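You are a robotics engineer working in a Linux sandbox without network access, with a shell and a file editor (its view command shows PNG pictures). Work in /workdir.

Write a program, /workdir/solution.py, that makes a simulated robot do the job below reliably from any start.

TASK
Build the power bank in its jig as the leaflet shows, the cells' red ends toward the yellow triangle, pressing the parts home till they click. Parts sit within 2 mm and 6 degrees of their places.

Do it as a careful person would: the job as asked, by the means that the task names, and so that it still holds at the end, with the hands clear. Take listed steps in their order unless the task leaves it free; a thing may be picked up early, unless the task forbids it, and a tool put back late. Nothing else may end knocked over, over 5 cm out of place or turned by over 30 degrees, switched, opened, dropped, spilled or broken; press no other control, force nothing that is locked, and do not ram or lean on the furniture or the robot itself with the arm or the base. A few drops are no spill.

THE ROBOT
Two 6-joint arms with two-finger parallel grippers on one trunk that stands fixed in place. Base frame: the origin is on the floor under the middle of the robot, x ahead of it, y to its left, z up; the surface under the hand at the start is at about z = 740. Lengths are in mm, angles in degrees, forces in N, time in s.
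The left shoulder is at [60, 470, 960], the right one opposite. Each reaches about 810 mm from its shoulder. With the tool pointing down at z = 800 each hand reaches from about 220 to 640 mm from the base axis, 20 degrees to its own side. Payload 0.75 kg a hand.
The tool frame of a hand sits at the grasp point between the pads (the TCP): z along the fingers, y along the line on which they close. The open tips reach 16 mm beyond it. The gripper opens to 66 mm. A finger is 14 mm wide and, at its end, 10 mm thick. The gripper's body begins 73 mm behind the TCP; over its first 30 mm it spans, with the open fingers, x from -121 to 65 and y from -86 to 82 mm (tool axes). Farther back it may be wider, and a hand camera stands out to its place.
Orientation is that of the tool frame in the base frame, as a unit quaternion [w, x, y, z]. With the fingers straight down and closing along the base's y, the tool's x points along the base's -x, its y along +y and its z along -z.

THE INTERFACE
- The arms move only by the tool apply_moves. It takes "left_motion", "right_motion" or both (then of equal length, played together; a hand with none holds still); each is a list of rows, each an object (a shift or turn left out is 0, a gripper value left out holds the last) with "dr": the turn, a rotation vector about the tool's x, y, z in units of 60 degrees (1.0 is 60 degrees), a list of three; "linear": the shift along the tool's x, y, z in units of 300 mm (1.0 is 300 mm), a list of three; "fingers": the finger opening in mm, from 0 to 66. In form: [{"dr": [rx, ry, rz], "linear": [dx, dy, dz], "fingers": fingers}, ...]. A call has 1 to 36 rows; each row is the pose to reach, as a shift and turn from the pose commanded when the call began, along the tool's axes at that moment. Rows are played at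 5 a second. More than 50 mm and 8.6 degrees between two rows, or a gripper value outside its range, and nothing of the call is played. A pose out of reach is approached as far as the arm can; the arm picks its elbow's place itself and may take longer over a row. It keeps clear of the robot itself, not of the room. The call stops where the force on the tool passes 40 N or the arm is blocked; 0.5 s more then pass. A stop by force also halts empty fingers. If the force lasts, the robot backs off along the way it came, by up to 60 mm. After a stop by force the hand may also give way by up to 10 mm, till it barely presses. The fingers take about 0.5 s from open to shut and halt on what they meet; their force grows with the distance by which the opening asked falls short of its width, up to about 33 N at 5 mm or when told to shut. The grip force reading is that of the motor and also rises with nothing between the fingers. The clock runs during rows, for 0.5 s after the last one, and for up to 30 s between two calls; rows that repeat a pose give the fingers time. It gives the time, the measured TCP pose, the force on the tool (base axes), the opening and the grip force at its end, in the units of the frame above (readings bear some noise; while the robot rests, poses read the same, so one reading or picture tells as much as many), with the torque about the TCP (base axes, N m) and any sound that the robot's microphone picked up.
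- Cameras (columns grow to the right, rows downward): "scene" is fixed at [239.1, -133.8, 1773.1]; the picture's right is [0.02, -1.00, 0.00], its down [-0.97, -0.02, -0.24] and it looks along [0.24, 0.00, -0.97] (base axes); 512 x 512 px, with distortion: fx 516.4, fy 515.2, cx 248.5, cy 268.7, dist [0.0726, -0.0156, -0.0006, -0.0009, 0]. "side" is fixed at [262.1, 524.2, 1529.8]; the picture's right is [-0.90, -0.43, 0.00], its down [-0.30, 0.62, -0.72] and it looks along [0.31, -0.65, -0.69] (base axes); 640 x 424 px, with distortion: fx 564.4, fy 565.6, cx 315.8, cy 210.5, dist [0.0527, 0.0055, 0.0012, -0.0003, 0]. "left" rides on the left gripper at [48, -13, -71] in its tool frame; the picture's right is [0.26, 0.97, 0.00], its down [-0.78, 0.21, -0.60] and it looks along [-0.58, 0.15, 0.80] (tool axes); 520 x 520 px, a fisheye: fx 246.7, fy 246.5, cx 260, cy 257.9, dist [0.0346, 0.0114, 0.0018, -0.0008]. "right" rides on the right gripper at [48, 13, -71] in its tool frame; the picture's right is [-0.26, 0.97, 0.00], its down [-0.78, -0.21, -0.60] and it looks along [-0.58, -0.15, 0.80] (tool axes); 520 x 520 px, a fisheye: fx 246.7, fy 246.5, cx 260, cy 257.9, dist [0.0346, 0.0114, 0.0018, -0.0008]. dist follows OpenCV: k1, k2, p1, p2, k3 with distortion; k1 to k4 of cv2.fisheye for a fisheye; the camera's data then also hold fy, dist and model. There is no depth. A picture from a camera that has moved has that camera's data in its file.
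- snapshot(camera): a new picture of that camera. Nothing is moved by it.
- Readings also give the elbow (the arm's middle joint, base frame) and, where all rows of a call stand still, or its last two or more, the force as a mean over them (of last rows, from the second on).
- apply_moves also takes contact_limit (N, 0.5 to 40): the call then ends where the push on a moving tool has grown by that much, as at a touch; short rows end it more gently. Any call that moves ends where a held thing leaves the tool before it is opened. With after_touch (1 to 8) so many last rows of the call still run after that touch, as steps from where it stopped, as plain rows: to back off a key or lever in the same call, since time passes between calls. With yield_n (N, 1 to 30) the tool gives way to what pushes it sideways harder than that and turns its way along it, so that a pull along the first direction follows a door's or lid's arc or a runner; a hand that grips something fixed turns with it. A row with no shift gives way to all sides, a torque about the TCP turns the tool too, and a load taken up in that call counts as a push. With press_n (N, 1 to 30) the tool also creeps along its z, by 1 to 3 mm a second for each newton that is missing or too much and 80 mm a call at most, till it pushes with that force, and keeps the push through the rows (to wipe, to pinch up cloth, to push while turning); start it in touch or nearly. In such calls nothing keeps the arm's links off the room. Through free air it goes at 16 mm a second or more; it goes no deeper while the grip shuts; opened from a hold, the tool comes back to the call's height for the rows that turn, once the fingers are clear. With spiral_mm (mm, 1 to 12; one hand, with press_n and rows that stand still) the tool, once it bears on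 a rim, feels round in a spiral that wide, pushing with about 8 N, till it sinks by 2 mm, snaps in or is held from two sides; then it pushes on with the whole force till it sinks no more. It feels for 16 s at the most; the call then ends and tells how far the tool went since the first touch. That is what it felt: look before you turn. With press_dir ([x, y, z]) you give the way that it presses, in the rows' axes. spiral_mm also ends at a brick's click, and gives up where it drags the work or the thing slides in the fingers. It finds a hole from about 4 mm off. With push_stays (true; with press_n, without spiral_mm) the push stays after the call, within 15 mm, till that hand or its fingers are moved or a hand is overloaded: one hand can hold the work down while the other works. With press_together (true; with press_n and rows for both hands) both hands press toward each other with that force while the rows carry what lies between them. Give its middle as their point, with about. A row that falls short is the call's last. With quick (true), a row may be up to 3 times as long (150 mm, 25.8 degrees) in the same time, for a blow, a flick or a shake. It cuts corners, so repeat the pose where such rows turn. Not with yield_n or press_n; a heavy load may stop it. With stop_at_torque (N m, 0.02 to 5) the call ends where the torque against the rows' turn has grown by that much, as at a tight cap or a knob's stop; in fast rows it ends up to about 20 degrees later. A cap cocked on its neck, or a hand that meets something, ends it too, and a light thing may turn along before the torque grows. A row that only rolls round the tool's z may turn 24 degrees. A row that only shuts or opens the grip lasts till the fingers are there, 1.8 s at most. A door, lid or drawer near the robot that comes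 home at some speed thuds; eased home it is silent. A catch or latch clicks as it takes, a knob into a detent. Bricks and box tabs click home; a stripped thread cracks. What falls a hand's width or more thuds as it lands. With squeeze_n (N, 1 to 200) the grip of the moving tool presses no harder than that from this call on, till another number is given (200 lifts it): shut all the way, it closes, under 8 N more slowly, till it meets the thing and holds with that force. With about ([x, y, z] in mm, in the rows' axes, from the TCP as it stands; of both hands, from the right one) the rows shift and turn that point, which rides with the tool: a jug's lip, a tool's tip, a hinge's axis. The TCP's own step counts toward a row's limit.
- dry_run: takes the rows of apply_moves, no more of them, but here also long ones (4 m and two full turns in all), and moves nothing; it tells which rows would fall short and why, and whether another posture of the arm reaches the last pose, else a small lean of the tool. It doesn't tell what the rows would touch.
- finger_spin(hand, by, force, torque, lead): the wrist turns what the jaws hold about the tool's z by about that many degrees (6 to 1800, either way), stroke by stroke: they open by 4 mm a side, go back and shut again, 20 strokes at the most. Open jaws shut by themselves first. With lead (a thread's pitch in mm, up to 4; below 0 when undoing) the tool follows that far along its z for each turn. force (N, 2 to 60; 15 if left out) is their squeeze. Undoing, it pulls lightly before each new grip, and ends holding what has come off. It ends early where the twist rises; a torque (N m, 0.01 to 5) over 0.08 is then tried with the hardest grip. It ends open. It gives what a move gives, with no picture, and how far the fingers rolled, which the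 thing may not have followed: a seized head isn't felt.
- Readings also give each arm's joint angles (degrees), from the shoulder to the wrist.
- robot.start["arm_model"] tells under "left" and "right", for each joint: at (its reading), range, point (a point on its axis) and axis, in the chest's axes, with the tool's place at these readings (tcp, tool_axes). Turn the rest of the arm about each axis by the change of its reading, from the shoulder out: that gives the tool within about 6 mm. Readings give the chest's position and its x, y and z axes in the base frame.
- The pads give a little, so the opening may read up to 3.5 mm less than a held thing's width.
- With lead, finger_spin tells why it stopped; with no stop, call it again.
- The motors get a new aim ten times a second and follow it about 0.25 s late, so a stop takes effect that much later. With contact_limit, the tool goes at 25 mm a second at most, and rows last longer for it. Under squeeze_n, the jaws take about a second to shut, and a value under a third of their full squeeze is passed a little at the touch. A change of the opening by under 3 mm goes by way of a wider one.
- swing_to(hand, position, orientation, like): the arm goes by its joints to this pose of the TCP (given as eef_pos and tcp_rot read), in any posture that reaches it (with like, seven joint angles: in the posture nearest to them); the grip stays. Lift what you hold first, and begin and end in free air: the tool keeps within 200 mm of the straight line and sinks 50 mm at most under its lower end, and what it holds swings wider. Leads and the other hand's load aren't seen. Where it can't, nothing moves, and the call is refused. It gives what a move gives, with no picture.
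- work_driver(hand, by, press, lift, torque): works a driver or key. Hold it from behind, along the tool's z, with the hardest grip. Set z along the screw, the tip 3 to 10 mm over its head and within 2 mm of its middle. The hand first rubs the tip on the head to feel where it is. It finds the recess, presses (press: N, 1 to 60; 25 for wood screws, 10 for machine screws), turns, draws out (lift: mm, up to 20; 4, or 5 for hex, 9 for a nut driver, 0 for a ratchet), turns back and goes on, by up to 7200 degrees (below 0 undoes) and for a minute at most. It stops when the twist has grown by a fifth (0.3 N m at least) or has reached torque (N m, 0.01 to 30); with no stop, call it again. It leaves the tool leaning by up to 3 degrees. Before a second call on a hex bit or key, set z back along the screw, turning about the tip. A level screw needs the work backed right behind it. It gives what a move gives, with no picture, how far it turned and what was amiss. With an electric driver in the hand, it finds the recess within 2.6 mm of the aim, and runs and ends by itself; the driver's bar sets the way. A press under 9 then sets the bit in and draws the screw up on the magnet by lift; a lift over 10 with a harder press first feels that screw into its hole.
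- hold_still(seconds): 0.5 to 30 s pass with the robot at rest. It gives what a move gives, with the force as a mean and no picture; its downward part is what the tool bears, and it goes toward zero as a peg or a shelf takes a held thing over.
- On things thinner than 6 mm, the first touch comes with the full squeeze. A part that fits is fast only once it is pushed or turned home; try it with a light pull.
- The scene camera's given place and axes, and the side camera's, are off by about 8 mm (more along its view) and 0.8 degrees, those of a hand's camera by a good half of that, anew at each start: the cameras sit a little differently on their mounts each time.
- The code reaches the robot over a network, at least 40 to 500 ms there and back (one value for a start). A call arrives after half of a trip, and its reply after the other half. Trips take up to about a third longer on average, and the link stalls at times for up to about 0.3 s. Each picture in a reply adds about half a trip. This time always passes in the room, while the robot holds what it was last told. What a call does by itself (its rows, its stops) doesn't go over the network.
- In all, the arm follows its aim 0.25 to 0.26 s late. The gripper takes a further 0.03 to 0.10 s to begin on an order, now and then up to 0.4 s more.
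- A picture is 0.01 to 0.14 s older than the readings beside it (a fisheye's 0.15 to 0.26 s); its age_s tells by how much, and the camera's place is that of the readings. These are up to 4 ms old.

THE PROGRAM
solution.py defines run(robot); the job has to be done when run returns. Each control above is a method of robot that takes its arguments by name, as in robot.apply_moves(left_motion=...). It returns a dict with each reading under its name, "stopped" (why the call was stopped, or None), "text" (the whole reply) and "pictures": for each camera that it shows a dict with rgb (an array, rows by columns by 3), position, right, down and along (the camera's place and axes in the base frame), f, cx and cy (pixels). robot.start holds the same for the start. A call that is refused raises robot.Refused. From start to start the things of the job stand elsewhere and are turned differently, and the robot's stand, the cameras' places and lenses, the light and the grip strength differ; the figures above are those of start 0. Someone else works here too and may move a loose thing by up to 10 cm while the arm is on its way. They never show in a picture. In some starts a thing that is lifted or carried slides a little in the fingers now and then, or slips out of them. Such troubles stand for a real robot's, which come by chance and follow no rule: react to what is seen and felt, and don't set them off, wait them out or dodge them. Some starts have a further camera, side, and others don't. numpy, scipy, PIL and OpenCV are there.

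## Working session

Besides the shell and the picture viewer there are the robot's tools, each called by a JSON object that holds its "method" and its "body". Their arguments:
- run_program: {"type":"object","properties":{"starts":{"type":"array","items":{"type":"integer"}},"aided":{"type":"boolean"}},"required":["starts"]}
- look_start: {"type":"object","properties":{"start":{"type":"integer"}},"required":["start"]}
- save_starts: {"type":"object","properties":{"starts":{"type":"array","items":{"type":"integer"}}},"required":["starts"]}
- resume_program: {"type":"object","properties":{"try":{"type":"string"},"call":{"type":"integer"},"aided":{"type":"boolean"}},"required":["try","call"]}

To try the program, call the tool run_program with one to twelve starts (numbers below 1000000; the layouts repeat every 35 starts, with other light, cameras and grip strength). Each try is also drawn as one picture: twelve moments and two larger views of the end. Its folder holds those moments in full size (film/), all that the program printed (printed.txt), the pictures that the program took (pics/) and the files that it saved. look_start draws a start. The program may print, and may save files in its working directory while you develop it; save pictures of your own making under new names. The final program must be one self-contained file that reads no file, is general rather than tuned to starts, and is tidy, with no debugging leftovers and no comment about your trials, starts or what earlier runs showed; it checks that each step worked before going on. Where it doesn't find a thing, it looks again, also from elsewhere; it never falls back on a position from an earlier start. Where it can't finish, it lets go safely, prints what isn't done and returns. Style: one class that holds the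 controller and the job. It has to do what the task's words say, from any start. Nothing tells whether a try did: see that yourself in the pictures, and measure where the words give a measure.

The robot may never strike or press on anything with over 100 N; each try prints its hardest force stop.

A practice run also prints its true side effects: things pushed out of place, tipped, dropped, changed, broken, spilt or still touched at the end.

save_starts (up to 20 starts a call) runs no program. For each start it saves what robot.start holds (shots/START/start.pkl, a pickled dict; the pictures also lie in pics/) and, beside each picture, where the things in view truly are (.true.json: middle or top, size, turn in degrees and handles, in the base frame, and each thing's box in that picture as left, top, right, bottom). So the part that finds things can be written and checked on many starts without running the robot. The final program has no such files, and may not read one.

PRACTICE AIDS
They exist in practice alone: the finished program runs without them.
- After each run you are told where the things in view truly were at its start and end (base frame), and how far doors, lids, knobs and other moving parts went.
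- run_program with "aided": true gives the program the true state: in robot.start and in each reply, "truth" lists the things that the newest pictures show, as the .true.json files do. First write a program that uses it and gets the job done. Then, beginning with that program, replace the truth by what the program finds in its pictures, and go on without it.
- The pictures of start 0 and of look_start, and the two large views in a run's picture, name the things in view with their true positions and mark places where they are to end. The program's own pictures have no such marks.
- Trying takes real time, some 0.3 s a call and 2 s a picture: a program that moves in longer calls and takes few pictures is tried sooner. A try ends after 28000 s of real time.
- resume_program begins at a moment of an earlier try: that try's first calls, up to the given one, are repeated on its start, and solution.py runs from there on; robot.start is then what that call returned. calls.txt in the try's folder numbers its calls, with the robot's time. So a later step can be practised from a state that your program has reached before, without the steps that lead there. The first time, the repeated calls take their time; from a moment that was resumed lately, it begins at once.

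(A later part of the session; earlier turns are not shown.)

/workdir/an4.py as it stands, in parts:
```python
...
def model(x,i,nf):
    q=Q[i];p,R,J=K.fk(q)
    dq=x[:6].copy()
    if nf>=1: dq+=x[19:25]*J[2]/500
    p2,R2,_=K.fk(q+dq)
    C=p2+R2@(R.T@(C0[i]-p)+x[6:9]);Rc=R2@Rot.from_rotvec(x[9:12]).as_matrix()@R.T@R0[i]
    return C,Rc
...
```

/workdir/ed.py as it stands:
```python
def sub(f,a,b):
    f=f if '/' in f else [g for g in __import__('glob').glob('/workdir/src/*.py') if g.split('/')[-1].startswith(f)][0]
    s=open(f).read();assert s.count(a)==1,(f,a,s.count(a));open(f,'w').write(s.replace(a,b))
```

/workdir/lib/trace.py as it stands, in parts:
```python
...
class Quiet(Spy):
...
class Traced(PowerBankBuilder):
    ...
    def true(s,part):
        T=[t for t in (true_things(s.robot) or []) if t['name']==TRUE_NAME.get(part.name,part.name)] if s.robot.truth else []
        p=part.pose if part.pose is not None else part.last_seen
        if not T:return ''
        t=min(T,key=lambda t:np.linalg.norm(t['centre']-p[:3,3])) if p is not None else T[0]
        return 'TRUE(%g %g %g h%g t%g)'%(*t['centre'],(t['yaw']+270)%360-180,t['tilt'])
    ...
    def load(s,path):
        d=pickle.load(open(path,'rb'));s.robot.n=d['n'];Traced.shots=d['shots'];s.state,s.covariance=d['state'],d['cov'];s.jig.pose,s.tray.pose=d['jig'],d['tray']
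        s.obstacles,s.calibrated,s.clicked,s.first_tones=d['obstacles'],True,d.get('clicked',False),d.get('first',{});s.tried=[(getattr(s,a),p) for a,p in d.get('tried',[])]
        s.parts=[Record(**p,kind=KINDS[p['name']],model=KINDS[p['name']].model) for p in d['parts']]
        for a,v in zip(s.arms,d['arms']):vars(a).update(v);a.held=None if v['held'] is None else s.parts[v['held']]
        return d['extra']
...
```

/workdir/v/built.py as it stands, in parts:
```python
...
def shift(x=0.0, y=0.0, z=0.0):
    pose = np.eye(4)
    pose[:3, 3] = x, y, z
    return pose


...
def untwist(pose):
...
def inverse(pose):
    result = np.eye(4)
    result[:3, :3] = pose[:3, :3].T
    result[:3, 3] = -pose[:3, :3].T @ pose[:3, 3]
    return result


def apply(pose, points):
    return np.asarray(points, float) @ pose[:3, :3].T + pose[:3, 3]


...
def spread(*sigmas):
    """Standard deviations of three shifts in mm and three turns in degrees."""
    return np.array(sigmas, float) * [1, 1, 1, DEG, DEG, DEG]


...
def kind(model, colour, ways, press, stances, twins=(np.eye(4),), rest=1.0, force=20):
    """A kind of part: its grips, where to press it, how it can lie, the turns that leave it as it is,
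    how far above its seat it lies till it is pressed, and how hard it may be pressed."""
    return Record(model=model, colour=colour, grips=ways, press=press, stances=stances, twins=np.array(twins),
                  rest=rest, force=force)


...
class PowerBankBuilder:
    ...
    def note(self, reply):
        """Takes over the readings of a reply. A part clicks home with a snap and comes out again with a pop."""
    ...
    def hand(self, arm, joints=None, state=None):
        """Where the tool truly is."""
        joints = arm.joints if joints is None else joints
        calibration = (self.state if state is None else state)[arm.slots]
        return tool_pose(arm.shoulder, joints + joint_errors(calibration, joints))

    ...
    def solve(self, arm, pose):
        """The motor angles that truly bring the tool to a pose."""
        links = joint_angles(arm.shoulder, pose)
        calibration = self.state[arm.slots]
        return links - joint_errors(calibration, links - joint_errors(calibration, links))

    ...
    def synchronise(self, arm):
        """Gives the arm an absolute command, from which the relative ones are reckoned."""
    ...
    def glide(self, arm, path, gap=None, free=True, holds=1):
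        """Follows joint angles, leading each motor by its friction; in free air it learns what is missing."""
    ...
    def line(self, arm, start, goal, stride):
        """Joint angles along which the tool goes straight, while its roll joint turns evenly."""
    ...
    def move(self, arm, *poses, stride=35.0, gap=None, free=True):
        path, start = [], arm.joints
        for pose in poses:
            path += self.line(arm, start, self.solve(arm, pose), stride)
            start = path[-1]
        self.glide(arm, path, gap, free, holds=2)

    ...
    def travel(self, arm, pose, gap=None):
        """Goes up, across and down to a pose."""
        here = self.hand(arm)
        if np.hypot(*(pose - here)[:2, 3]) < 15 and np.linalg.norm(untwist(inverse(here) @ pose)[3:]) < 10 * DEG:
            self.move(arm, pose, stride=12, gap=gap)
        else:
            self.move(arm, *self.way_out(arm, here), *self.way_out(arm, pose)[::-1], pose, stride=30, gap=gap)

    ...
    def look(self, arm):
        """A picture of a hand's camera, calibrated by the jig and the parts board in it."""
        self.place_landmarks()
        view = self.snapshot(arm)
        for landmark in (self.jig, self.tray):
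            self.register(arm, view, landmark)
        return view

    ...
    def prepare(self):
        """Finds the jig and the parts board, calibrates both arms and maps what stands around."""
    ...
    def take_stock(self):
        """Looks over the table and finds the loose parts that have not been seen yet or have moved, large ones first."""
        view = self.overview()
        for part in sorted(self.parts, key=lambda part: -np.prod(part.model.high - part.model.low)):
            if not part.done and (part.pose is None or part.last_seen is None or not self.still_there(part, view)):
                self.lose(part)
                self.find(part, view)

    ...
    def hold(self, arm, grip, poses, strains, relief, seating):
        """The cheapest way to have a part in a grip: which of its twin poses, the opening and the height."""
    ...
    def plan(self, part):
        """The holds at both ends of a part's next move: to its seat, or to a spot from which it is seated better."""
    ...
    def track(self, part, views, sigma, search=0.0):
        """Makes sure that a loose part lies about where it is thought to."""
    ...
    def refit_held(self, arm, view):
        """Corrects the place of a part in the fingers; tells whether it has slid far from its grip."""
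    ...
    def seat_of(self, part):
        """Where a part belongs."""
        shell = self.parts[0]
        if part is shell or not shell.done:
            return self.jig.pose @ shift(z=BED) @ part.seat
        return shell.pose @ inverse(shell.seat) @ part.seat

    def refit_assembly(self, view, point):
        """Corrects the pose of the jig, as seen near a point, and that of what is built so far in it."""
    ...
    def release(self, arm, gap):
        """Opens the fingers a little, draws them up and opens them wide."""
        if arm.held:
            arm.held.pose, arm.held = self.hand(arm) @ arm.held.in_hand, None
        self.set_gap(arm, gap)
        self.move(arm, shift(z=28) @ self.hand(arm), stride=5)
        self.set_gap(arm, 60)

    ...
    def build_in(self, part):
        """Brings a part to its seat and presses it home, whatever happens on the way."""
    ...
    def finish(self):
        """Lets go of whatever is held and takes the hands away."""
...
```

```bash
cd /workdir; cat src/i_sight.py
```

```text
    # ------------------------------------------------------------------- sight

    def scenery(self, *without):
        """The bodies of all things whose place is known."""
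        things = [thing for thing in [self.jig, self.tray] + self.parts
                  if thing.pose is not None and not any(thing is other for other in without)]
        fixed = [body(CRADLES, self.tray.pose), body(DESK, np.eye(4))]
        return [body(thing.model, thing.pose) for thing in things] + self.obstacles + fixed

    def aim_view(self, view):
        """Gives a hand camera's picture the pose that the calibration has for it."""
        arm = view.arm
        tool = self.hand(arm, view.joints)
        view.pose = tool @ camera_mount(arm.side, self.state[arm.slots])
        view.fingers = finger_bodies(tool, view.gap)
        if arm.held:
            arm.held.pose = tool @ arm.held.in_hand

    def snapshot(self, arm):
        view = view_of(self.note(self.robot.snapshot(camera=arm.name))["pictures"][arm.name])
        rows, columns = np.indices(view.usable.shape)
        view.usable[(np.hypot(columns - view.centre[0], rows - view.centre[1]) > 285) | (rows > 450)] = 0
        view.arm, view.joints, view.gap = arm, arm.joints, arm.gap
        self.aim_view(view)
        return view

    def landmark_pose(self, landmark, state):
        x, y, yaw = state[landmark.slots]
        return shift(x, y, TABLE) @ turn(z=yaw)

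    def learn(self, view, found, predict, floor):
        """Kalman update by a fit; predict gives the fitted thing in the camera's frame for a state."""
        handle = inverse(view.pose) @ found.handle @ twist(found.step)
        seen = inverse(view.pose) @ found.motion @ view.pose @ predict(self.state)
        damping = np.linalg.inv(np.eye(6) + found.information * floor ** 2)
        information, pull = damping @ found.information, damping @ found.pull
        prior, state = np.linalg.inv(self.covariance), self.state.copy()

        def offset(values):
            return untwist(inverse(handle) @ predict(values) @ inverse(seen) @ handle)

        for _ in range(2):
            now = offset(state)
            slopes = np.array([offset(state + step) - now for step in np.eye(len(state)) * 0.01]).T / 0.01
            covariance = np.linalg.inv(prior + slopes.T @ information @ slopes)
            state = state + covariance @ (slopes.T @ (pull - information @ now) - prior @ (state - self.state))
        self.state, self.covariance = state, (covariance + covariance.T) / 2
        self.place_landmarks()

    def place_landmarks(self):
        """Puts the jig and the parts board where the calibration has them; the parts go along."""
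        for landmark in (self.jig, self.tray):
            pose = self.landmark_pose(landmark, self.state)
            for part in self.parts:
                if part.pose is not None and part.done == (landmark is self.jig):
                    part.pose = pose @ inverse(landmark.pose) @ part.pose
            landmark.pose = pose

    def calibrate_mount(self, arm, views):
        """Finds where the camera sits from the fingers, which stay sharp in the mean of several pictures."""
        def mount(state):
            return camera_mount(arm.side, state[arm.slots])

        view = Record(**vars(views[0]))
        view.tones, view.pose, view.fingers = np.mean([v.tones for v in views], 0), mount(self.state), []
        fingers = finger_bodies(np.eye(4), np.mean([v.gap for v in views]))
        trials = [fit([view], fingers[:2], fingers[2:] + [body(BACKDROP, np.eye(4))], shift(z=TIP),
                      spread(5, 5, 5, 0.5, 0.5, 0.5), 12, (8, 5, 3, 2), np.r_[depth * view.pose[:3, 2], 0, 0, 0])
                  for depth in (0, -5, 5, -10, 10)]
        found = max(trials, key=lambda trial: trial.score)
        if found.score > 0.8:
            self.learn(view, found, lambda state: inverse(mount(state)), spread(0.12, 0.12, 0.2, 0.4, 0.4, 0.3))
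        return found.score > 0.8

    def register(self, arm, view, landmark, guess=np.eye(4)):
        """Fits the jig or the parts board in a picture and refines the calibration by it."""
        group = [body(landmark.model, guess @ landmark.pose)]
        others = [body(thing.model, guess @ thing.pose) for thing in self.scenery(landmark)]
        edges = outline(view, group, others)
        if edges.weight.sum() < 50:
            return False
        handle = shift(*np.average(edges.points, 0, np.linalg.norm(edges.points - view.pose[:3, 3], axis=1) ** -2))
        found = fit([view], group, others, handle, spread(3, 3, 3, 1, 1, 1), 0, (6, 4, 3, 2), rigid=True)
        if found.score < 0.6:
            return False

        def predict(state):
            camera = self.hand(arm, view.joints, state) @ camera_mount(arm.side, state[arm.slots])
            return inverse(camera) @ self.landmark_pose(landmark, state)

        found.motion = found.motion @ guess
        self.learn(view, found, predict, spread(0.4, 0.4, 0.5, 0.2, 0.2, 0.15))
        self.aim_view(view)
        return True

    def look(self, arm):
        """A picture of a hand's camera, calibrated by the jig and the parts board in it."""
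        self.place_landmarks()
        view = self.snapshot(arm)
        for landmark in (self.jig, self.tray):
            self.register(arm, view, landmark)
        return view

    def viewpoint(self, arm, point, yaw, offset=(0, 0, 0)):
        """A tool pose that has a point at an offset, turned by yaw and leaning no more than the reach asks."""
        outward = turn(z=np.arctan2(*(point - arm.shoulder)[1::-1]) / DEG)
        for lean in range(0, 45, 5):
            pose = shift(*point) @ outward @ turn(y=-lean) @ inverse(outward) @ turn(z=yaw) @ DOWN
            pose = pose @ inverse(shift(*offset))
            if np.isfinite(self.strain(arm, pose)):
                return pose
        return None

    def overview(self, camera="scene"):
        """A picture of a fixed camera with both arms out of the way; what has changed since its first is marked."""
        if camera not in self.robot.start["pictures"]:
            raise Mishap(f"there is no {camera} camera")
        for arm in self.arms:
            self.park(arm)
        view = view_of(self.robot.snapshot(camera=camera)["pictures"][camera])
        change = cv2.GaussianBlur(view.tones - self.first_tones.setdefault(camera, view.tones), None, 1.5)
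        view.novelty = np.clip(np.linalg.norm(change, axis=-1) / 6, 1, 3)
        if self.calibrated:
            self.align(view)
        return view

    def find_fixtures(self, view):
        """Finds the jig and the parts board, up to the error in the camera's place, which both share."""
        stocked = [body(KINDS[name].model, stand_of(name)) for name in STANDS]
        for landmark, extras in ((self.tray, stocked), (self.jig, [])):
            score, pose = spot_fixture(view, [body(landmark.model, np.eye(4))] + extras)
            if score < 0.55:
                raise Mishap(f"the {landmark.name} is not to be seen")
            others = [body(thing.model, pose @ thing.pose) for thing in extras] + [body(DESK, np.eye(4))]
            pose = fit([view], [body(landmark.model, pose)], others, pose, spread(5, 5, 0.1, 0.1, 0.1, 3), 0,
                       (4, 3, 2), rigid=True).motion @ pose
            self.state[landmark.slots] = *pose[:2, 3], heading(pose)
            landmark.pose = self.landmark_pose(landmark, self.state)
        x, y = (self.jig.pose - self.tray.pose)[:2, 3] * DEG
        shared = np.array([[1, 0, -y], [0, 1, x], [0, 0, 1], [1, 0, 0], [0, 1, 0], [0, 0, 1]]) * (15, 15, 1.5)
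        self.covariance[30:, 30:] = shared @ shared.T + np.diag([2, 2, 0.7] * 2) ** 2
        for part in self.parts:
            if part.name in STANDS:
                part.pose = self.tray.pose @ stand_of(part.name)

    def calibrate(self, arm, views, landmarks):
        """Calibrates an arm by its pictures; tells in how many of them the first landmark was found."""
        for first in (1, 0):
            self.calibrate_mount(arm, views[first::2])
        found = 0
        for view in views:
            for landmark in landmarks:
                self.aim_view(view)
                guess = rough_fit(view, self.scenery()) if found < 4 else np.eye(4)
                found += self.register(arm, view, landmark, guess) and landmark is landmarks[0]
        return found

    def survey(self, arm, landmarks, stops):
        """Calibrates an arm from several stops, each an offset from the first landmark and a yaw."""
        self.take_turn(arm)
        for turned in (0, 25):
            views = []
            for *offset, yaw in stops:
                pose = self.viewpoint(arm, landmarks[0].pose[:3, 3] + offset, yaw - np.sign(yaw + 1) * turned)
                if pose is not None:
                    self.travel(arm, pose, (66, 24)[len(views) % 2])
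                    views.append(self.snapshot(arm))
            if len(views) > 1 and self.calibrate(arm, views, landmarks) > 2:
                return
        raise Mishap(f"the {arm.name} camera does not find the {landmarks[0].name}")

    def align(self, view):
        """Corrects the pose of a fixed camera by the jig and the parts board."""
        group = [body(landmark.model, landmark.pose) for landmark in (self.jig, self.tray)]
        found = fit([view], group, self.scenery(self.jig, self.tray), view.pose, spread(8, 8, 12, 1, 1, 1.5), 40,
                    (4, 3, 2), rigid=True)
        view.pose = inverse(found.motion) @ view.pose
        return found.score

    def map_obstacles(self, view):
        self.obstacles = []
        grid = level_grid(shift(self.tray.pose[0, 3] + 130, self.tray.pose[1, 3], TABLE + 2), 580, 1100, 2)
        self.obstacles = obstacles_in(plan_view(view, self.scenery(), grid))

    def prepare(self):
        """Finds the jig and the parts board, calibrates both arms and maps what stands around."""
        for arm in self.arms:
            self.synchronise(arm)
        view = self.overview()
        try:
            self.find_fixtures(view)
        except Mishap:
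            view = self.overview("side")
            self.find_fixtures(view)
        self.map_obstacles(view)
        self.survey(self.left, (self.jig, self.tray), LEFT_STOPS)
        self.survey(self.right, (self.tray, self.jig), RIGHT_STOPS)
        self.calibrated = True
        self.map_obstacles(self.overview())

    # ----------------------------------------------------------- finding parts

    def lookouts(self, place):
        """Two arms with tool poses from which to see a place from different sides, best across its x axis."""
        point, options = place[:3, 3], []
        relief = [np.maximum(heights, TABLE + 24) for heights in relief_of(self.scenery())]
        for arm, yaw in product(self.arms, range(0, 360, 30)):
            pose = self.viewpoint(arm, point, yaw, (-15, 0, 45))
            if pose is not None:
                rise = max(finger_overlap(relief, pose, 66)[2] + 12, hand_overlap(relief, pose) + 5, 0)
                pose = shift(z=rise) @ pose
                sight = unit((pose @ camera_mount(arm.side, self.state[arm.slots]))[:3, 3] - point)
                cost = 0.15 * self.strain(arm, pose) + rise / 20 + 0.3 * arm.parked + abs(self.solve(arm, pose)[5] - arm.joints[5]) / 1000
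                options.append(Record(arm=arm, pose=pose, sight=sight, cost=cost))
        options = [option for option in options if np.isfinite(option.cost)]

        def cost_of(pair):
            first, second = pair
            between = first.sight - second.sight
            return (1.1 * first.cost + second.cost + 2 * (first.arm is not second.arm)
                    - 3 * abs(between @ place[:3, 0]) - 3 * np.linalg.norm(between))

        return min(product(options, options), key=cost_of, default=())

    def locate(self, part, views, place):
        """The best fit of a part near a place, whichever way it lies there; its last pose is favoured."""
        model, others = part.model, self.scenery(part)
        relief, size = relief_of(others), np.linalg.norm(model.high - model.low)
        level, grain = height_at(relief[0], place[:3, 3]), max(0.8, size / 70)
        grid = level_grid(shift(*place[:2, 3], min(level, TABLE + 45)), size + 75, size + 75, grain)
        plan = plan_view(views[0], others, grid)
        guesses = [(3, pose) for pose in (part.last_seen, self.seat_of(part))
                   if pose is not None and np.hypot(*(pose - place)[:2, 3]) < 25]
        for pose in placings(plan, part.kind, int(25 / grain)):
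            sight = pose[:3, 3] - plan.origin
            rise = min(height_at(relief[0], pose[:3, 3]), TABLE + 45) - grid[0, 0, 2]
            pose = shift(*(sight * rise / sight[2])) @ pose
            tilted, bonus = leaning(model, pose, relief), -4 * (pose[2, 2] < -0.5)
            guesses += [(bonus, pose)] + [(bonus, tilted)] * int(np.abs(apply(tilted - pose, model.corners)).max() > 2)

        def fitted(bonus, pose, sigma):
            found = fit(views, [body(model, pose)], others, shift(*pose[:3, 3]), sigma, 4, (7, 4, 3, 2))
            merit = (found.score - 0.3) * found.count + bonus if found.count else -np.inf
            return Record(merit=merit, bonus=bonus, score=found.score, pose=found.motion @ pose)

        sigma = spread(3, 3, 1.5, 3, 3, 5)
        best = max((fitted(bonus, pose, keeping_level(pose, sigma)) for bonus, pose in guesses), key=lambda found: found.merit)
        tilted = fitted(best.bonus, best.pose, sigma * 2)
        best = tilted if tilted.score > best.score + 0.1 and tilted.merit > best.merit else best
        if model is CELL:
            best.pose = red_end_first(views, best.pose)
        return best

    def inspect(self, part, place):
        """Looks at a place from two sides and fits a part there."""
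        views = []
        for lookout in self.lookouts(place):
            self.take_turn(lookout.arm)
            self.travel(lookout.arm, lookout.pose, 66)
            views.append(self.look(lookout.arm))
        for view in views:
            self.aim_view(view)
        return self.locate(part, views, place) if views else NOTHING

    def places_for(self, part, view):
        """The places in a picture where a part may lie."""
        grid = level_grid(shift(self.tray.pose[0, 3] + 110, self.tray.pose[1, 3] + 50, TABLE + 11), 600, 760, 1.5)
        return [spot.pose for spot in candidates(plan_view(view, self.scenery(part), grid), part.kind, 3)]

    def searched_places(self, part, view):
        """Where to look for a part: where it was, then where the scene camera and the hands see something like it."""
        if part.last_seen is not None:
            yield part.last_seen
        if view is not None:
            yield from self.places_for(part, view)
        yield from self.places_for(part, self.overview())
        for arm, landmark in ((self.right, self.tray), (self.left, self.jig)):
            for ahead in (-60, 100):
                pose = self.viewpoint(arm, landmark.pose[:3, 3] + (ahead, 0, 200), 0)
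                if pose is not None:
                    self.take_turn(arm)
                    self.travel(arm, pose, 66)
                    yield from self.places_for(part, self.look(arm))[:2]

    def find(self, part, view=None):
        """Inspects one place after the other till a part is found."""
        part.pose, best, tried = None, NOTHING, []
        for place in self.searched_places(part, view):
            if all(np.hypot(*(place - other)[:2, 3]) > 12 for other in tried):
                tried.append(place)
                best = max(best, self.inspect(part, place), key=lambda found: found.merit)
            if best.score > GOOD_MATCH - 0.04 * max(len(tried) - 2, 0) and best.merit > 8:
                break
        if best.score < POOR_MATCH:
            raise Mishap(f"the {part.name} is not to be found")
        part.pose = part.last_seen = best.pose

    def still_there(self, part, view):
        """Whether a picture is explained better with a part in its place than without it."""
        plan = plan_view(view, self.scenery(part), level_grid(shift(*part.pose[:3, 3]), 200, 200, 1.5))
        colours, owners = rendered([body(part.model, part.pose)], plan.origin, plan.grid)
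        seen, covered = plan.seen @ OPPONENT.T, (owners >= 0) & plan.visible
        errors = [np.linalg.norm(seen - cv2.GaussianBlur(expected @ OPPONENT.T, None, 1), axis=-1)[covered].sum()
                  for expected in (np.where(covered[..., None], colours, plan.expected), plan.expected)]
        return errors[0] < errors[1]

    def take_stock(self):
        """Looks over the table and finds the loose parts that have not been seen yet or have moved, large ones first."""
        view = self.overview()
        for part in sorted(self.parts, key=lambda part: -np.prod(part.model.high - part.model.low)):
            if not part.done and (part.pose is None or part.last_seen is None or not self.still_there(part, view)):
                self.lose(part)
                self.find(part, view)

    def lose(self, part):
        """Forgets where a part is, except as the first place to look."""
        if part.pose is not None:
            part.pose, part.last_seen = None, part.pose
```

```bash
cd /workdir; ./lg 027 6 421 9999 | grep -v "  held" | head -40; for s in 1 3 10 12; do echo == $s; ./lg 027 $s | grep -E "release|RECOVER|snap|pop|FAIL|push left 20|plan" | awk '/torch/{p=1} p' | cut -c1-150 | head -12; done
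```

```text
 421 1148 push left 20 [-1.25 6.02 -2.06] [-7.9 7.6 24.5]
 428 1166 locate torch panel at [444. 208.] 0.94 m126 (444.2 207.3 769.8 h1.2) TRUE(450 200 771 h-180 t180) #97 2.6s
 430 1177 settle 1 [-0.21 -0.24 0.44]
 432 1181 push left 4 [0.14 -1.12 -1.53] [9. -6.5 11.4]
 433 1183 push left 8 [-0.35 -1.09 -1.69] [6.3 -5.1 15.2]
 434 1185 push left 12 [-0.92 -1.04 -1.91] [2.8 -1.8 16.6]
 435 1187 push left 16 [-1.42 -0.94 -2.13] [1.7 -3.6 20.5]
 436 1189 push left 20 [-2.14 -0.8 -2.22] [5.1 -5.7 23.9]
 442 1205 locate torch panel at [444. 207.] 0.92 m130 (443.4 208.2 769.9 h1.3) TRUE(449 201 771 h-180 t180) #98 2.5s
 442 1205 plan torch panel left w38.7 g3.0 take 1.5 lean 0 gap 54.7 leave 1.5 lean 0 rise 0.0 SEAT 0.1s
 445 1216 refit torch panel 0.96 51 [0.14 -0.08 0.02 -0.01 -0.01 0.27] (443.6 208.1 769.9 h1.5) TRUE(449 201 771 h-180 t180) #99
 447 1218 refit torch panel 0.95 119 [-0.01 -0.04 -0.23 0. -0.01 -0.21] (443.6 208.1 769.7 h1.3) TRUE(449 201 771 h-180 t180) #100
 449 1226 settle 2 [-0.15 -0.81 0.34]
 452 1230 held 0.66 119 gap 38.4 [-0.72 0.03 -0.02 0. -1.34 -0.07] (442.8 208.8 790.3 h1.1) TRUE(449 201 792 h-180 t180) #101
 454 1232 held 0.57 125 gap 38.4 [-0.06 -0.03 0.02 0.06 -0.23 -0.06] (443.9 207.3 795.9 h0.7) TRUE(450 199 798 h-180 t179) #102
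 456 1236 held 0.66 124 gap 38.4 [-0.03 -0. 0.05 0.02 0.36 -0.01] (445.0 207.6 787.6 h0.6) TRUE(451 200 789 h179 t179) #103
 458 1243 release (444.1 207.8 772.3 h0.9) seat (443.7 207.5 770.0 h0.9) gap 38.4 [2.2 -2.4 4.7]
 462 1248 refit torch panel 0.96 64 [-0.08 0.19 -0.57 -0.02 -0.21 -0.39] (443.5 208.3 770.8 h0.6) TRUE(450 201 771 h-180 t180) #104
 466 1263 settle 3 [0.1 0. -0.61]
 468 1267 push left 4 [-0.3 -0.59 -0.6] [-1. 0.5 7.5]
 469 1269 push left 8 [-0.47 -0.82 -0.8] [-4.2 1.1 10.8]
 470 1271 push left 12 [-0.8 -0.91 -0.99] [2.4 -1.9 14.2]
 471 1273 push left 16 [-0.98 -1.05 -1.1] [1.8 -2. 17.6]
 472 1274 push left 20 [-1.22 -1.19 -1.29] [11.4 -9.9 23.8]
 478 1289 locate torch panel at [444. 208.] 0.92 m128 (443.3 208.2 769.8 h1.2) TRUE(449 201 771 h-180 t180) #105 3.2s
 482 1305 settle 3 [-0.11 0.28 -0.03]
 484 1309 push left 4 [-2.5 0.35 -1.15] [7.5 -6.7 8.8]
 485 1311 push left 8 [-3.72 0.56 -1.46] [3.1 -4.3 14.3]
 486 1313 push left 12 [-5.23 0.83 -1.58] [-3.1 0. 16.7]
 487 1315 push left 16 [-6.8 1.08 -1.7] [-10.2 5.4 20.3]
 488 1317 push left 20 [-8. 1.35 -1.84] [-11.6 5.3 23.8]
 494 1331 locate torch panel at [443. 208.] 0.88 m123 (444.1 208.4 770.4 h1.5) TRUE(450 201 771 h-180 t180) #106 3.5s
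 494 1331 plan torch panel left w6 g0.0 take 4.2 lean 7 gap 22 leave 4.6 lean 8 rise 0.0 SEAT 0.2s
 497 1341 refit torch panel 0.85 113 [0.7 -0.32 0.33 0.01 -0.02 -0.22] (444.8 208.1 770.8 h1.2) TRUE(450 201 771 h-180 t180) #107
 499 1343 refit torch panel 0.61 232 [-0.18 -0.66 0.55 0. 0.01 -0.35] (444.6 207.4 771.3 h0.9) TRUE(450 201 771 h-180 t180) #108
 499 1343 locate torch panel at [445. 207.] 0.62 m83 (444.7 206.7 772.7 h1.1) TRUE(450 201 771 h-180 t180) #109 3.3s
 501 1354 settle 2 [0.27 0.43 0.28]
 504 1358 held 0.63 89 gap 5.0 [0.25 -0.14 0.28 -0.2 -0.83 0.2] (444.1 208.7 791.6 h0.8) TRUE(449 201 792 h-180 t177) #110
 506 1361 held 0.62 90 gap 5.0 [-0.12 -0.04 0.13 -0.19 -0.28 0.01] (444.1 208.9 794.5 h1.4) TRUE(449 201 795 h-179 t178) #111
 508 1364 held 0.57 92 gap 5.0 [-0.05 0.01 0.13 -0.2 -0.14 0.03] (445.0 206.2 790.5 h0.9) TRUE(451 199 791 h-180 t178) #112
== 1
 168 516 plan torch panel right w6 g0.0 take 0.0 lean 0 gap 22 leave 0.0 lean 0 rise 0.0 (array([298., -4., 749.]), 90, 'up1.0') 0.6s
 185 562 release (299.6 -2.2 749.1 h89.8) seat (505.2 57.4 770.7 h0.7) gap 4.9 [0.6 4. 6.8]
 189 568 plan torch panel left w6 g0.0 take 1.8 lean 16 gap 22 leave 3.6 lean 16 rise 0.0 SEAT 0.1s
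 284 818 release (506.6 55.8 780.4 h0.4) seat (503.9 57.6 770.9 h0.6) gap 4.8 [-5.3 4.3 7.6]
 288 824 RECOVER the torch panel is not where it was
 327 950 push left 20 [-8.19 -1.33 3.94] [-19.5 15.6 22.5]
 333 965 plan torch panel left w6 g0.0 take 2.6 lean 19 gap 22 leave 3.7 lean 16 rise 0.0 SEAT 0.2s
 337 981 RECOVER the torch panel is not where it was
 354 1033 plan torch panel left w6 g0.0 take 3.8 lean 23 gap 22 leave 3.7 lean 16 rise 0.0 SEAT 0.1s
 394 1121 release (507.7 55.4 779.9 h0.9) seat (504.5 56.7 771.6 h0.6) gap 5.0 [13.7 -10.8 7.8]
 398 1127 RECOVER the torch panel is not where it was
 405 1144 plan torch panel left w38.7 g3.0 take 22.5 lean 42 gap 54.7 leave 14.2 lean 34 rise 0.0 (array([352., -26., 754.]), -90, 'up1.0') 1.1s
== 3
 207 578 plan torch panel right w6 g0.0 take 0.0 lean 0 gap 22 leave 0.0 lean 0 rise 0.0 (array([250., 40., 749.]), 90, 'up1.0') 1.0s
 221 617 plan torch panel right w6 g0.0 take - leave 0.0 lean 2 rise 0.0 (array([248., 42., 749.]), 90, 'up1.0') 0.8s
 226 629 release (247.7 44.0 747.6 h90.0) seat (452.9 98.9 770.7 h0.1) gap 4.8 [0.7 2.6 4.6]
 230 635 plan torch panel left w6 g0.0 take 0.0 lean 0 gap 22 leave 0.0 lean 0 rise 0.0 SEAT 0.1s
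 320 863 release (454.0 97.9 780.5 h-0.3) seat (452.0 98.9 770.9 h0.0) gap 5.0 [1.6 -0.7 8.4]
 324 868 RECOVER the torch panel is not where it was
 331 885 plan torch panel left w38.7 g4.0 take 24.5 lean 35 gap 54.7 leave 21.4 lean 47 rise 0.0 (array([434., 0., 754.]), 180, 'up1.0') 9.4s
 343 927 RECOVER the left arm was stopped: stopped in row 6 (left hand): the held thing left the tool
 360 973 plan torch panel left w18.6 g1.0 take 0.9 lean 11 gap 34.6 leave 1.4 lean 8 rise 0.0 (array([434., 0., 748.]), 0, 'up0.0') 8.8s
 378 1033 release (433.8 0.5 748.2 h134.3 up-0.00) seat (452.2 99.1 770.7 h0.0) gap 18.1 [-6. 7.9 7.6]
 382 1038 plan torch panel left w38.7 g4.0 take 27.7 lean 45 gap 54.7 leave 16.3 lean 36 rise 0.0 (array([318., 40., 749.]), 90, 'up1.0') 8.8s
 398 1087 release (319.0 38.6 749.7 h89.9 up0.99) seat (452.3 98.9 770.7 h-0.0) gap 38.1 [-3.6 5.4 7.6]
== 10
 212 641 plan torch panel right w6 g0.0 take 0.0 lean 0 gap 22 leave 0.0 lean 0 rise 0.0 (array([242., 44., 749.]), 90, 'up1.0') 0.9s
 228 688 release (242.0 44.6 748.5 h90.1) seat (444.1 103.3 770.7 h0.3) gap 5.1 [0.5 -0.9 6.7]
 232 694 RECOVER the torch panel is not where it was
 242 724 plan torch panel left w6 g0.0 take 0.0 lean 1 gap 22 leave 0.0 lean nan rise 0.0 SEAT 0.2s
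 332 956 release (445.3 101.7 779.3 h0.4) seat (444.2 102.9 771.4 h0.3) gap 5.0 [-9.4 8.5 5.6]
 336 962 RECOVER the torch panel is not where it was
 348 998 plan torch panel left w18.6 g1.0 take 1.9 lean 9 gap 27.6 leave 0.5 lean 8 rise 0.0 (array([426., 0., 748.]), 90, 'up0.0') 7.6s
 364 1048 release (427.0 -1.4 749.2 h129.7 up0.01) seat (444.3 103.0 770.7 h0.2) gap 18.3 [-3.9 4.3 4.1]
 368 1054 plan torch panel right w18.6 g1.0 take 0.4 lean 8 gap 34.6 leave 0.5 lean 8 rise 0.0 (array([424., -32., 748.]), 90, 'up0.0') 6.5s
 385 1107 release (424.7 -30.7 748.5 h-111.4 up-0.00) seat (444.4 103.2 770.7 h0.2) gap 18.0 [-10.4 -14.6 5.7]
 389 1112 plan torch panel right w38.7 g4.0 take 8.9 lean 34 gap 47.7 leave 21.5 lean 47 rise 0.0 (array([426., 0., 754.]), 180, 'up1.0') 1.3s
 406 1162 release (426.4 0.6 754.5 h-179.7 up0.99) seat (444.4 103.2 770.7 h0.2) gap 38.4 [-2.8 -7.5 6.1]
== 12
 190 578 plan torch panel right w6 g0.0 take 0.0 lean 0 gap 22 leave 0.0 lean 0 rise 0.0 (array([330., -38., 754.]), 0, 'up1.0') 1.0s
 206 620 release (329.6 -38.8 753.6 h0.0) seat (449.9 198.3 770.7 h0.1) gap 5.2 [-0.2 -2. 6.5]
 210 625 plan torch panel left w6 g0.0 take 0.0 lean 0 gap 22 leave 0.0 lean 0 rise 0.0 SEAT 0.1s
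 299 853 release (452.6 197.3 781.4 h0.0) seat (450.3 198.8 771.0 h0.1) gap 5.4 [-1.7 1.5 9.6]
 303 860 RECOVER the torch panel is not where it was
 [323] snap
 [324] pop
 329 941 plan torch panel left w6 g0.0 take 0.1 lean 0 gap 22 leave 0.1 lean 0 rise 0.0 SEAT 0.1s
 333 956 RECOVER the torch panel is not where it was
 349 1004 plan torch panel left w6 g0.0 take 0.1 lean 0 gap 22 leave 0.1 lean 0 rise 0.0 SEAT 0.1s
 353 1018 RECOVER the torch panel is not where it was
 360 1038 plan torch panel left w6 g0.0 take 0.1 lean 0 gap 22 leave 0.1 lean 0 rise 0.0 SEAT 0.1s
```

```bash
cd /workdir
./py - <<'EOF'
from ed import sub
sub('h_','''        """Follows joint angles, leading each motor by its friction; in free air it learns what is missing."""
        aims, last = [], arm.joints
''','''        """Follows joint angles, leading each motor by its friction; coming down in free air, it learns what is missing."""
        aims, last = [], arm.joints
        falling = np.diff([self.hand(arm, joints)[2, 3] for joints in ([last] + path)[-2:]]) < 0
''')
sub('h_','''        if free:
            arm.bias''','''        if free and falling:
            arm.bias''')
EOF
cat > solution.py <<'EOF'
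import sys; sys.path.insert(0,'/workdir')
from lib.xp import *
import json
START=int(os.getcwd().split('start')[1]);rng=np.random.default_rng(START)
OUT=open('pecks.jsonl','w',buffering=1)
class X(Traced):
    keep=False
    def run(s):
        s.prepare();s.take_stock()
        for part in s.parts:
            if part.name in('lower shell','torch panel','port panel','upper shell'):
                try:s.build_in(part);part.done=True
                except Mishap as e:s.log('FAIL',e);break
        s.finish()
    def wrist(s,arm,pose,point,offsets):
        joints=s.solve(arm,pose)
        def state(j):h=s.hand(arm,j);return np.r_[apply(h,point)[:2],untwist(h@inverse(pose))[5]/DEG]
        J=np.array([state(joints+d)-state(joints) for d in np.eye(6)[3:]*.01]).T/.01
        return np.c_[np.zeros((len(offsets),3)),np.linalg.solve(J,np.transpose(offsets)).T]
    def insert(s,part,hold):
        arm,touch=hold.arm,hold.grip.touch
        twin=inverse(s.seat_of(part))@hold.pose
        rim={'lower shell':7.1,'upper shell':9.4}.get(part.name,9.7);low=max(hold.rise,part.kind.rest)
        goal=lambda h,o=(0,0):shift(z=h)@s.seat_of(part)@shift(*o)@twin@inverse(part.in_hand)
        bottom=lambda:apply(part.in_hand@inverse(twin),(0,0,part.model.low[2]))
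        def err(h):
            b=shift(z=part.model.low[2]);return six(inverse(shift(z=h)@s.seat_of(part)@b)@s.hand(arm)@part.in_hand@inverse(twin)@b).round(2).tolist()
        def relook():
            a=part.in_hand;v=s.look(arm);r=s.refit_held(arm,v);s.refit_assembly(v,s.seat_of(part)[:3,3]);return r,six(inverse(a)@part.in_hand).round(2).tolist()
        for h in(rim+15,rim+7):
            s.travel(arm,goal(h))
            if relook()[0]:return
        n=0 if getattr(part,'tested',0) or part is s.parts[0] else 12;part.tested=1
        half=max(part.model.high[:2]);h=max(rim-5,low-1)
        def circling(top,end,radii,o,centre=np.zeros(3)):
            t=np.arange(len(radii));ph=rng.uniform(0,6.3)
            off=np.c_[np.cos(t*.85+ph),np.sin(t*.85+ph),np.sin(t*.53+ph)*.5/half/DEG]*np.array(radii)[:,None]+centre
            return list(np.array([s.solve(arm,goal(z,o)) for z in np.linspace(top,end,len(radii))])+s.wrist(arm,goal(rim,o),bottom(),off))
        order=rng.permutation(4)
        for k in range(n+6):
            o=rng.uniform(-.8,.8,2)*(k<n and k>=4);variant=int(order[k%4]) if k<n else (0,2,1)[k%3];t=s.robot.n;mid=None
            s.move(arm,goal(rim+11,o),stride=3)
            lead=s.line(arm,arm.joints,s.solve(arm,goal(rim+2.5,o)),1.2)
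            if variant<2:
                R=(1.2,2.2)[variant];s.glide(arm,lead+circling(rim+2.3,h,R*np.minimum(1,np.minimum(np.arange(30)/3,np.arange(30)[::-1]/4)),o),free=False,holds=2)
            elif variant==2:
                s.glide(arm,lead+s.line(arm,lead[-1],s.solve(arm,goal(rim-2,o)),.8),free=False,holds=1);mid=err(rim-2)
                here=s.hand(arm);g=goal(rim+mid[2]-2,o);c=-np.r_[(apply(here,bottom())-apply(g,bottom()))[:2],untwist(here@inverse(g))[5]/DEG]
                path=circling(rim-2,h,np.r_[np.linspace(0,3,26),2,1,0],o,c);keep=arm.joints;arm.joints=np.r_[s.solve(arm,goal(rim-1.9,o))[:3],keep[3:]]
                s.glide(arm,path,free=False,holds=2)
            else:s.glide(arm,lead+s.line(arm,lead[-1],s.solve(arm,goal(h,o)),.8),free=False,holds=2)
            e=err(h);f=arm.force.round(1).tolist();heard=s.robot.last.get('heard');true=s.true(part)
            rec=dict(part=part.name,start=START,arm=arm.name,w=hold.grip.width,lean=round(float(np.arccos(-goal(0)[2,2].clip(-1,1))/DEG)),k=k,v=variant,o=o.round(2).tolist(),h=h,e=e,mid=mid,f=f,heard=heard,n=t)
            if k>=n and e[2]<2.5:print(json.dumps(dict(rec,d=None,slid=False)),file=OUT);break
            s.move(arm,goal(rim+12),stride=1.5);s.move(arm,goal(rim+6),stride=1.2)
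            slid,d=relook()
            print(json.dumps(dict(rec,d=d,slid=bool(slid))),file=OUT)
            if slid:return
        if not s.clicked:s.move(arm,goal(low-.8),stride=.8,free=False)
        s.release(arm,hold.gap)
        if not s.clicked:
            view=s.look(arm);s.refit_assembly(view,s.seat_of(part)[:3,3]);part.pose=shift(z=part.kind.rest)@s.seat_of(part);s.track(part,[view],spread(1,1,1.5,1,1,2))
def run(robot):
    Quiet.cap=1750;go(robot,X)
EOF
./py -c "import solution" 2>&1 | tail -3; rm -f pecks.jsonl log.txt
```

```text
    START=int(os.getcwd().split('start')[1]);rng=np.random.default_rng(START)
              ~~~~~~~~~~~~~~~~~~~~~~~~~~^^^
IndexError: list index out of range
```

```bash
cd /workdir; cat lib/xp.py; cp solution.py sol_wig.py; cat >> solution.py <<'EOF'
def run(robot):
    import traceback
    robot=Quiet(robot);b=X(robot);b.load('/workdir/runs/025_start4/ck_snap0125.pkl');b.note(robot.start);b.synchronise(b.left)
    p=b.parts[0];h=b.plan(p);b.parts=b.parts;p0=b.parts[0]
    class L(list):
        pass
    X.force_test=True
    try:b.insert(p,h[1])
    except Exception:print(traceback.format_exc()[-900:])
    print(open('pecks.jsonl').read()[-2500:])
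EOF
sed -i "s/n=0 if getattr(part,'tested',0) or part is s.parts\[0\] else 12/n=4 if getattr(s,'force_test',0) else 0 if getattr(part,'tested',0) or part is s.parts[0] else 12/" solution.py
```

```text
# helpers for resumed experiments
from lib.trace import *
import lib.trace as TR
def resumed(robot,path,cls=Traced):
    robot=Quiet(robot);robot.cap=1e9;b=cls(robot);b.keep=False;b.load('/workdir/runs/'+path);b.note(robot.start);return b
def spiral(b,arm,width,force,direction=None):
    tool=arm.command;d=(tool[:3,:3].T@(-UP)).tolist()
    r=b.note(b.robot.apply_moves(**{arm.name+'_motion':[{}]*3},press_n=force,spiral_mm=width,press_dir=d));return r
```

{"method": "resume_program", "body": {"try": "025_start4", "call": 125, "aided": true}}

```text
start 4: the program ran to its end; ended at 477 s after 38 calls; force stops 0; side effects: none; picture: runs/028_start4/film.png
truly, at the start (base frame, mm): lower shell middle [428.0, -57.0, 760.0], turned -90.0 degrees; upper shell middle [428.0, -137.0, 759.0], turned -90.0 degrees; lithium cell middle [513.0, -322.0, 752.0], turned -177.0 degrees; lithium cell middle [703.0, -230.0, 749.0], turned -165.0 degrees; lithium cell middle [582.0, -334.0, 752.0], turned 8.0 degrees; lithium cell middle [455.0, -321.0, 752.0], turned -14.0 degrees; charge board middle [580.0, -57.0, 755.0], turned -90.0 degrees; charge indicator middle [580.0, -115.0, 758.0], turned -90.0 degrees; power button middle [566.0, -277.0, 752.0], turned 73.0 degrees; indicator window middle [580.0, -205.0, 755.0], turned -90.0 degrees; port panel middle [380.0, -326.0, 749.0], turned -5.0 degrees; torch panel middle [642.0, -257.0, 746.0], turned 40.0 degrees; power bank jig middle [465.0, 50.0, 753.0], turned -90.0 degrees; power bank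 parts board middle [480.0, -165.0, 751.0], turned -90.0 degrees; replacement screen middle [405.0, -433.0, 754.0], turned -90.0 degrees; pressure plate middle [565.0, -433.0, 757.0], turned -90.0 degrees
truly, at the end (base frame, mm): lower shell middle [465.0, 50.0, 767.0], turned -90.0 degrees; upper shell middle [428.0, -137.0, 759.0], turned -90.0 degrees; lithium cell middle [513.0, -322.0, 752.0], turned -177.0 degrees; lithium cell middle [703.0, -230.0, 749.0], turned -165.0 degrees; lithium cell middle [582.0, -334.0, 752.0], turned 8.0 degrees; lithium cell middle [455.0, -321.0, 752.0], turned -14.0 degrees; charge board middle [580.0, -57.0, 755.0], turned -90.0 degrees; charge indicator middle [580.0, -115.0, 758.0], turned -90.0 degrees; power button middle [566.0, -277.0, 752.0], turned 73.0 degrees; indicator window middle [580.0, -205.0, 755.0], turned -90.0 degrees; port panel middle [380.0, -326.0, 749.0], turned -5.0 degrees; torch panel middle [642.0, -257.0, 746.0], turned 40.0 degrees; power bank jig middle [465.0, 50.0, 753.0], turned -90.0 degrees; bed pad middle [405.0, -617.0, 755.0], turned -90.0 degrees; purple phone middle [405.0, -525.0, 757.0], turned -90.0 degrees; power bank parts board middle [480.0, -165.0, 751.0], turned -90.0 degrees
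{"part": "lower shell", "start": 4, "arm": "left", "w": 47.8, "lean": 25, "k": 0, "v": 3, "o": [0.0, -0.0], "h": 2.0999999999999996, "e": [-0.44, 0.19, 1.27, -0.01, -0.18, -0.03], "mid": null, "f": [-1.2, -0.8, 4.5], "heard": null, "n": 130, "d": [-0.01, -0.01, -0.05, 0.05, 0.11, 0.02], "slid": false}
{"part": "lower shell", "start": 4, "arm": "left", "w": 47.8, "lean": 25, "k": 1, "v": 0, "o": [0.0, -0.0], "h": 2.0999999999999996, "e": [0.07, 0.26, 0.78, -0.02, -0.1, -0.12], "mid": null, "f": [3.9, -5.7, 3.4], "heard": null, "n": 135, "d": [0.02, -0.02, -0.03, -0.01, 0.07, -0.01], "slid": false}
{"part": "lower shell", "start": 4, "arm": "left", "w": 47.8, "lean": 25, "k": 2, "v": 1, "o": [-0.0, 0.0], "h": 2.0999999999999996, "e": [-0.03, 0.08, 0.36, 0.15, 0.0, -0.18], "mid": null, "f": [-4.3, 7.6, 4.8], "heard": null, "n": 141, "d": [-0.08, -0.02, 0.61, 0.01, -0.58, -0.0], "slid": false}
{"part": "lower shell", "start": 4, "arm": "left", "w": 47.8, "lean": 24, "k": 3, "v": 2, "o": [0.0, -0.0], "h": 2.0999999999999996, "e": [0.82, 0.01, -1.03, -0.18, -0.05, -0.14], "mid": [0.23, 1.2, 0.57, 0.28, 0.06, -0.05], "f": [-0.8, 0.7, 4.9], "heard": null, "n": 147, "d": [-0.07, -0.1, 0.58, 0.0, -0.55, -0.09], "slid": false}
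{"part": "lower shell", "start": 4, "arm": "left", "w": 47.8, "lean": 24, "k": 4, "v": 2, "o": [0.0, 0.0], "h": 2.0999999999999996, "e": [-0.08, -0.54, -1.0, 0.09, -0.13, -0.3], "mid": [-0.57, 0.52, -0.47, 0.24, -0.14, 0.19], "f": [-5.6, 9.2, 4.2], "heard": null, "n": 154, "d": null, "slid": false}
```

```bash
cd /workdir; cp sol_wig.py solution.py; ./py - <<'EOF'
import json,glob
for s in range(35):
    f=glob.glob('shots/%d/pics/*scene.true.json'%s)[0]
    T=json.load(open(f));T=T['things'] if isinstance(T,dict) and 'things' in T else T
    if s==0:print([t for t in T if 'torch' in t['name']])
    o=[]
    for t in T:
        if t['name'] in('torch panel','port panel','power button') and t.get('tilt',0)>3:o.append('%s %s t%s'%(t['name'],t['centre'],t.get('tilt')))
    if o:print(s,o)
EOF
```

```text
[{'name': 'torch panel', 'centre': [571.0, -211.0, 754.0], 'size': [39.0, 6.0, 19.0], 'yaw': -177.0, 'tilt': 0, 'foot_top_z': [745.0, 764.0], 'box': [289, 221, 293, 242]}]
2 ['port panel [546.0, -244.0, 752.0] t8', 'torch panel [342.0, -322.0, 743.0] t90']
4 ['torch panel [642.0, -257.0, 746.0] t96']
12 ['port panel [474.0, -161.0, 753.0] t12']
14 ['port panel [549.0, -140.0, 752.0] t11', 'torch panel [287.0, -167.0, 752.0] t10']
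17 ['torch panel [451.0, -369.0, 752.0] t9']
18 ['port panel [432.0, -322.0, 752.0] t8']
22 ['torch panel [547.0, 72.0, 752.0] t8']
24 ['torch panel [547.0, -147.0, 744.0] t90']
25 ['power button [539.0, -141.0, 744.0] t90', 'port panel [360.0, -167.0, 746.0] t96']
26 ['port panel [537.0, 2.0, 753.0] t12']
32 ['port panel [543.0, 24.0, 752.0] t9']
```

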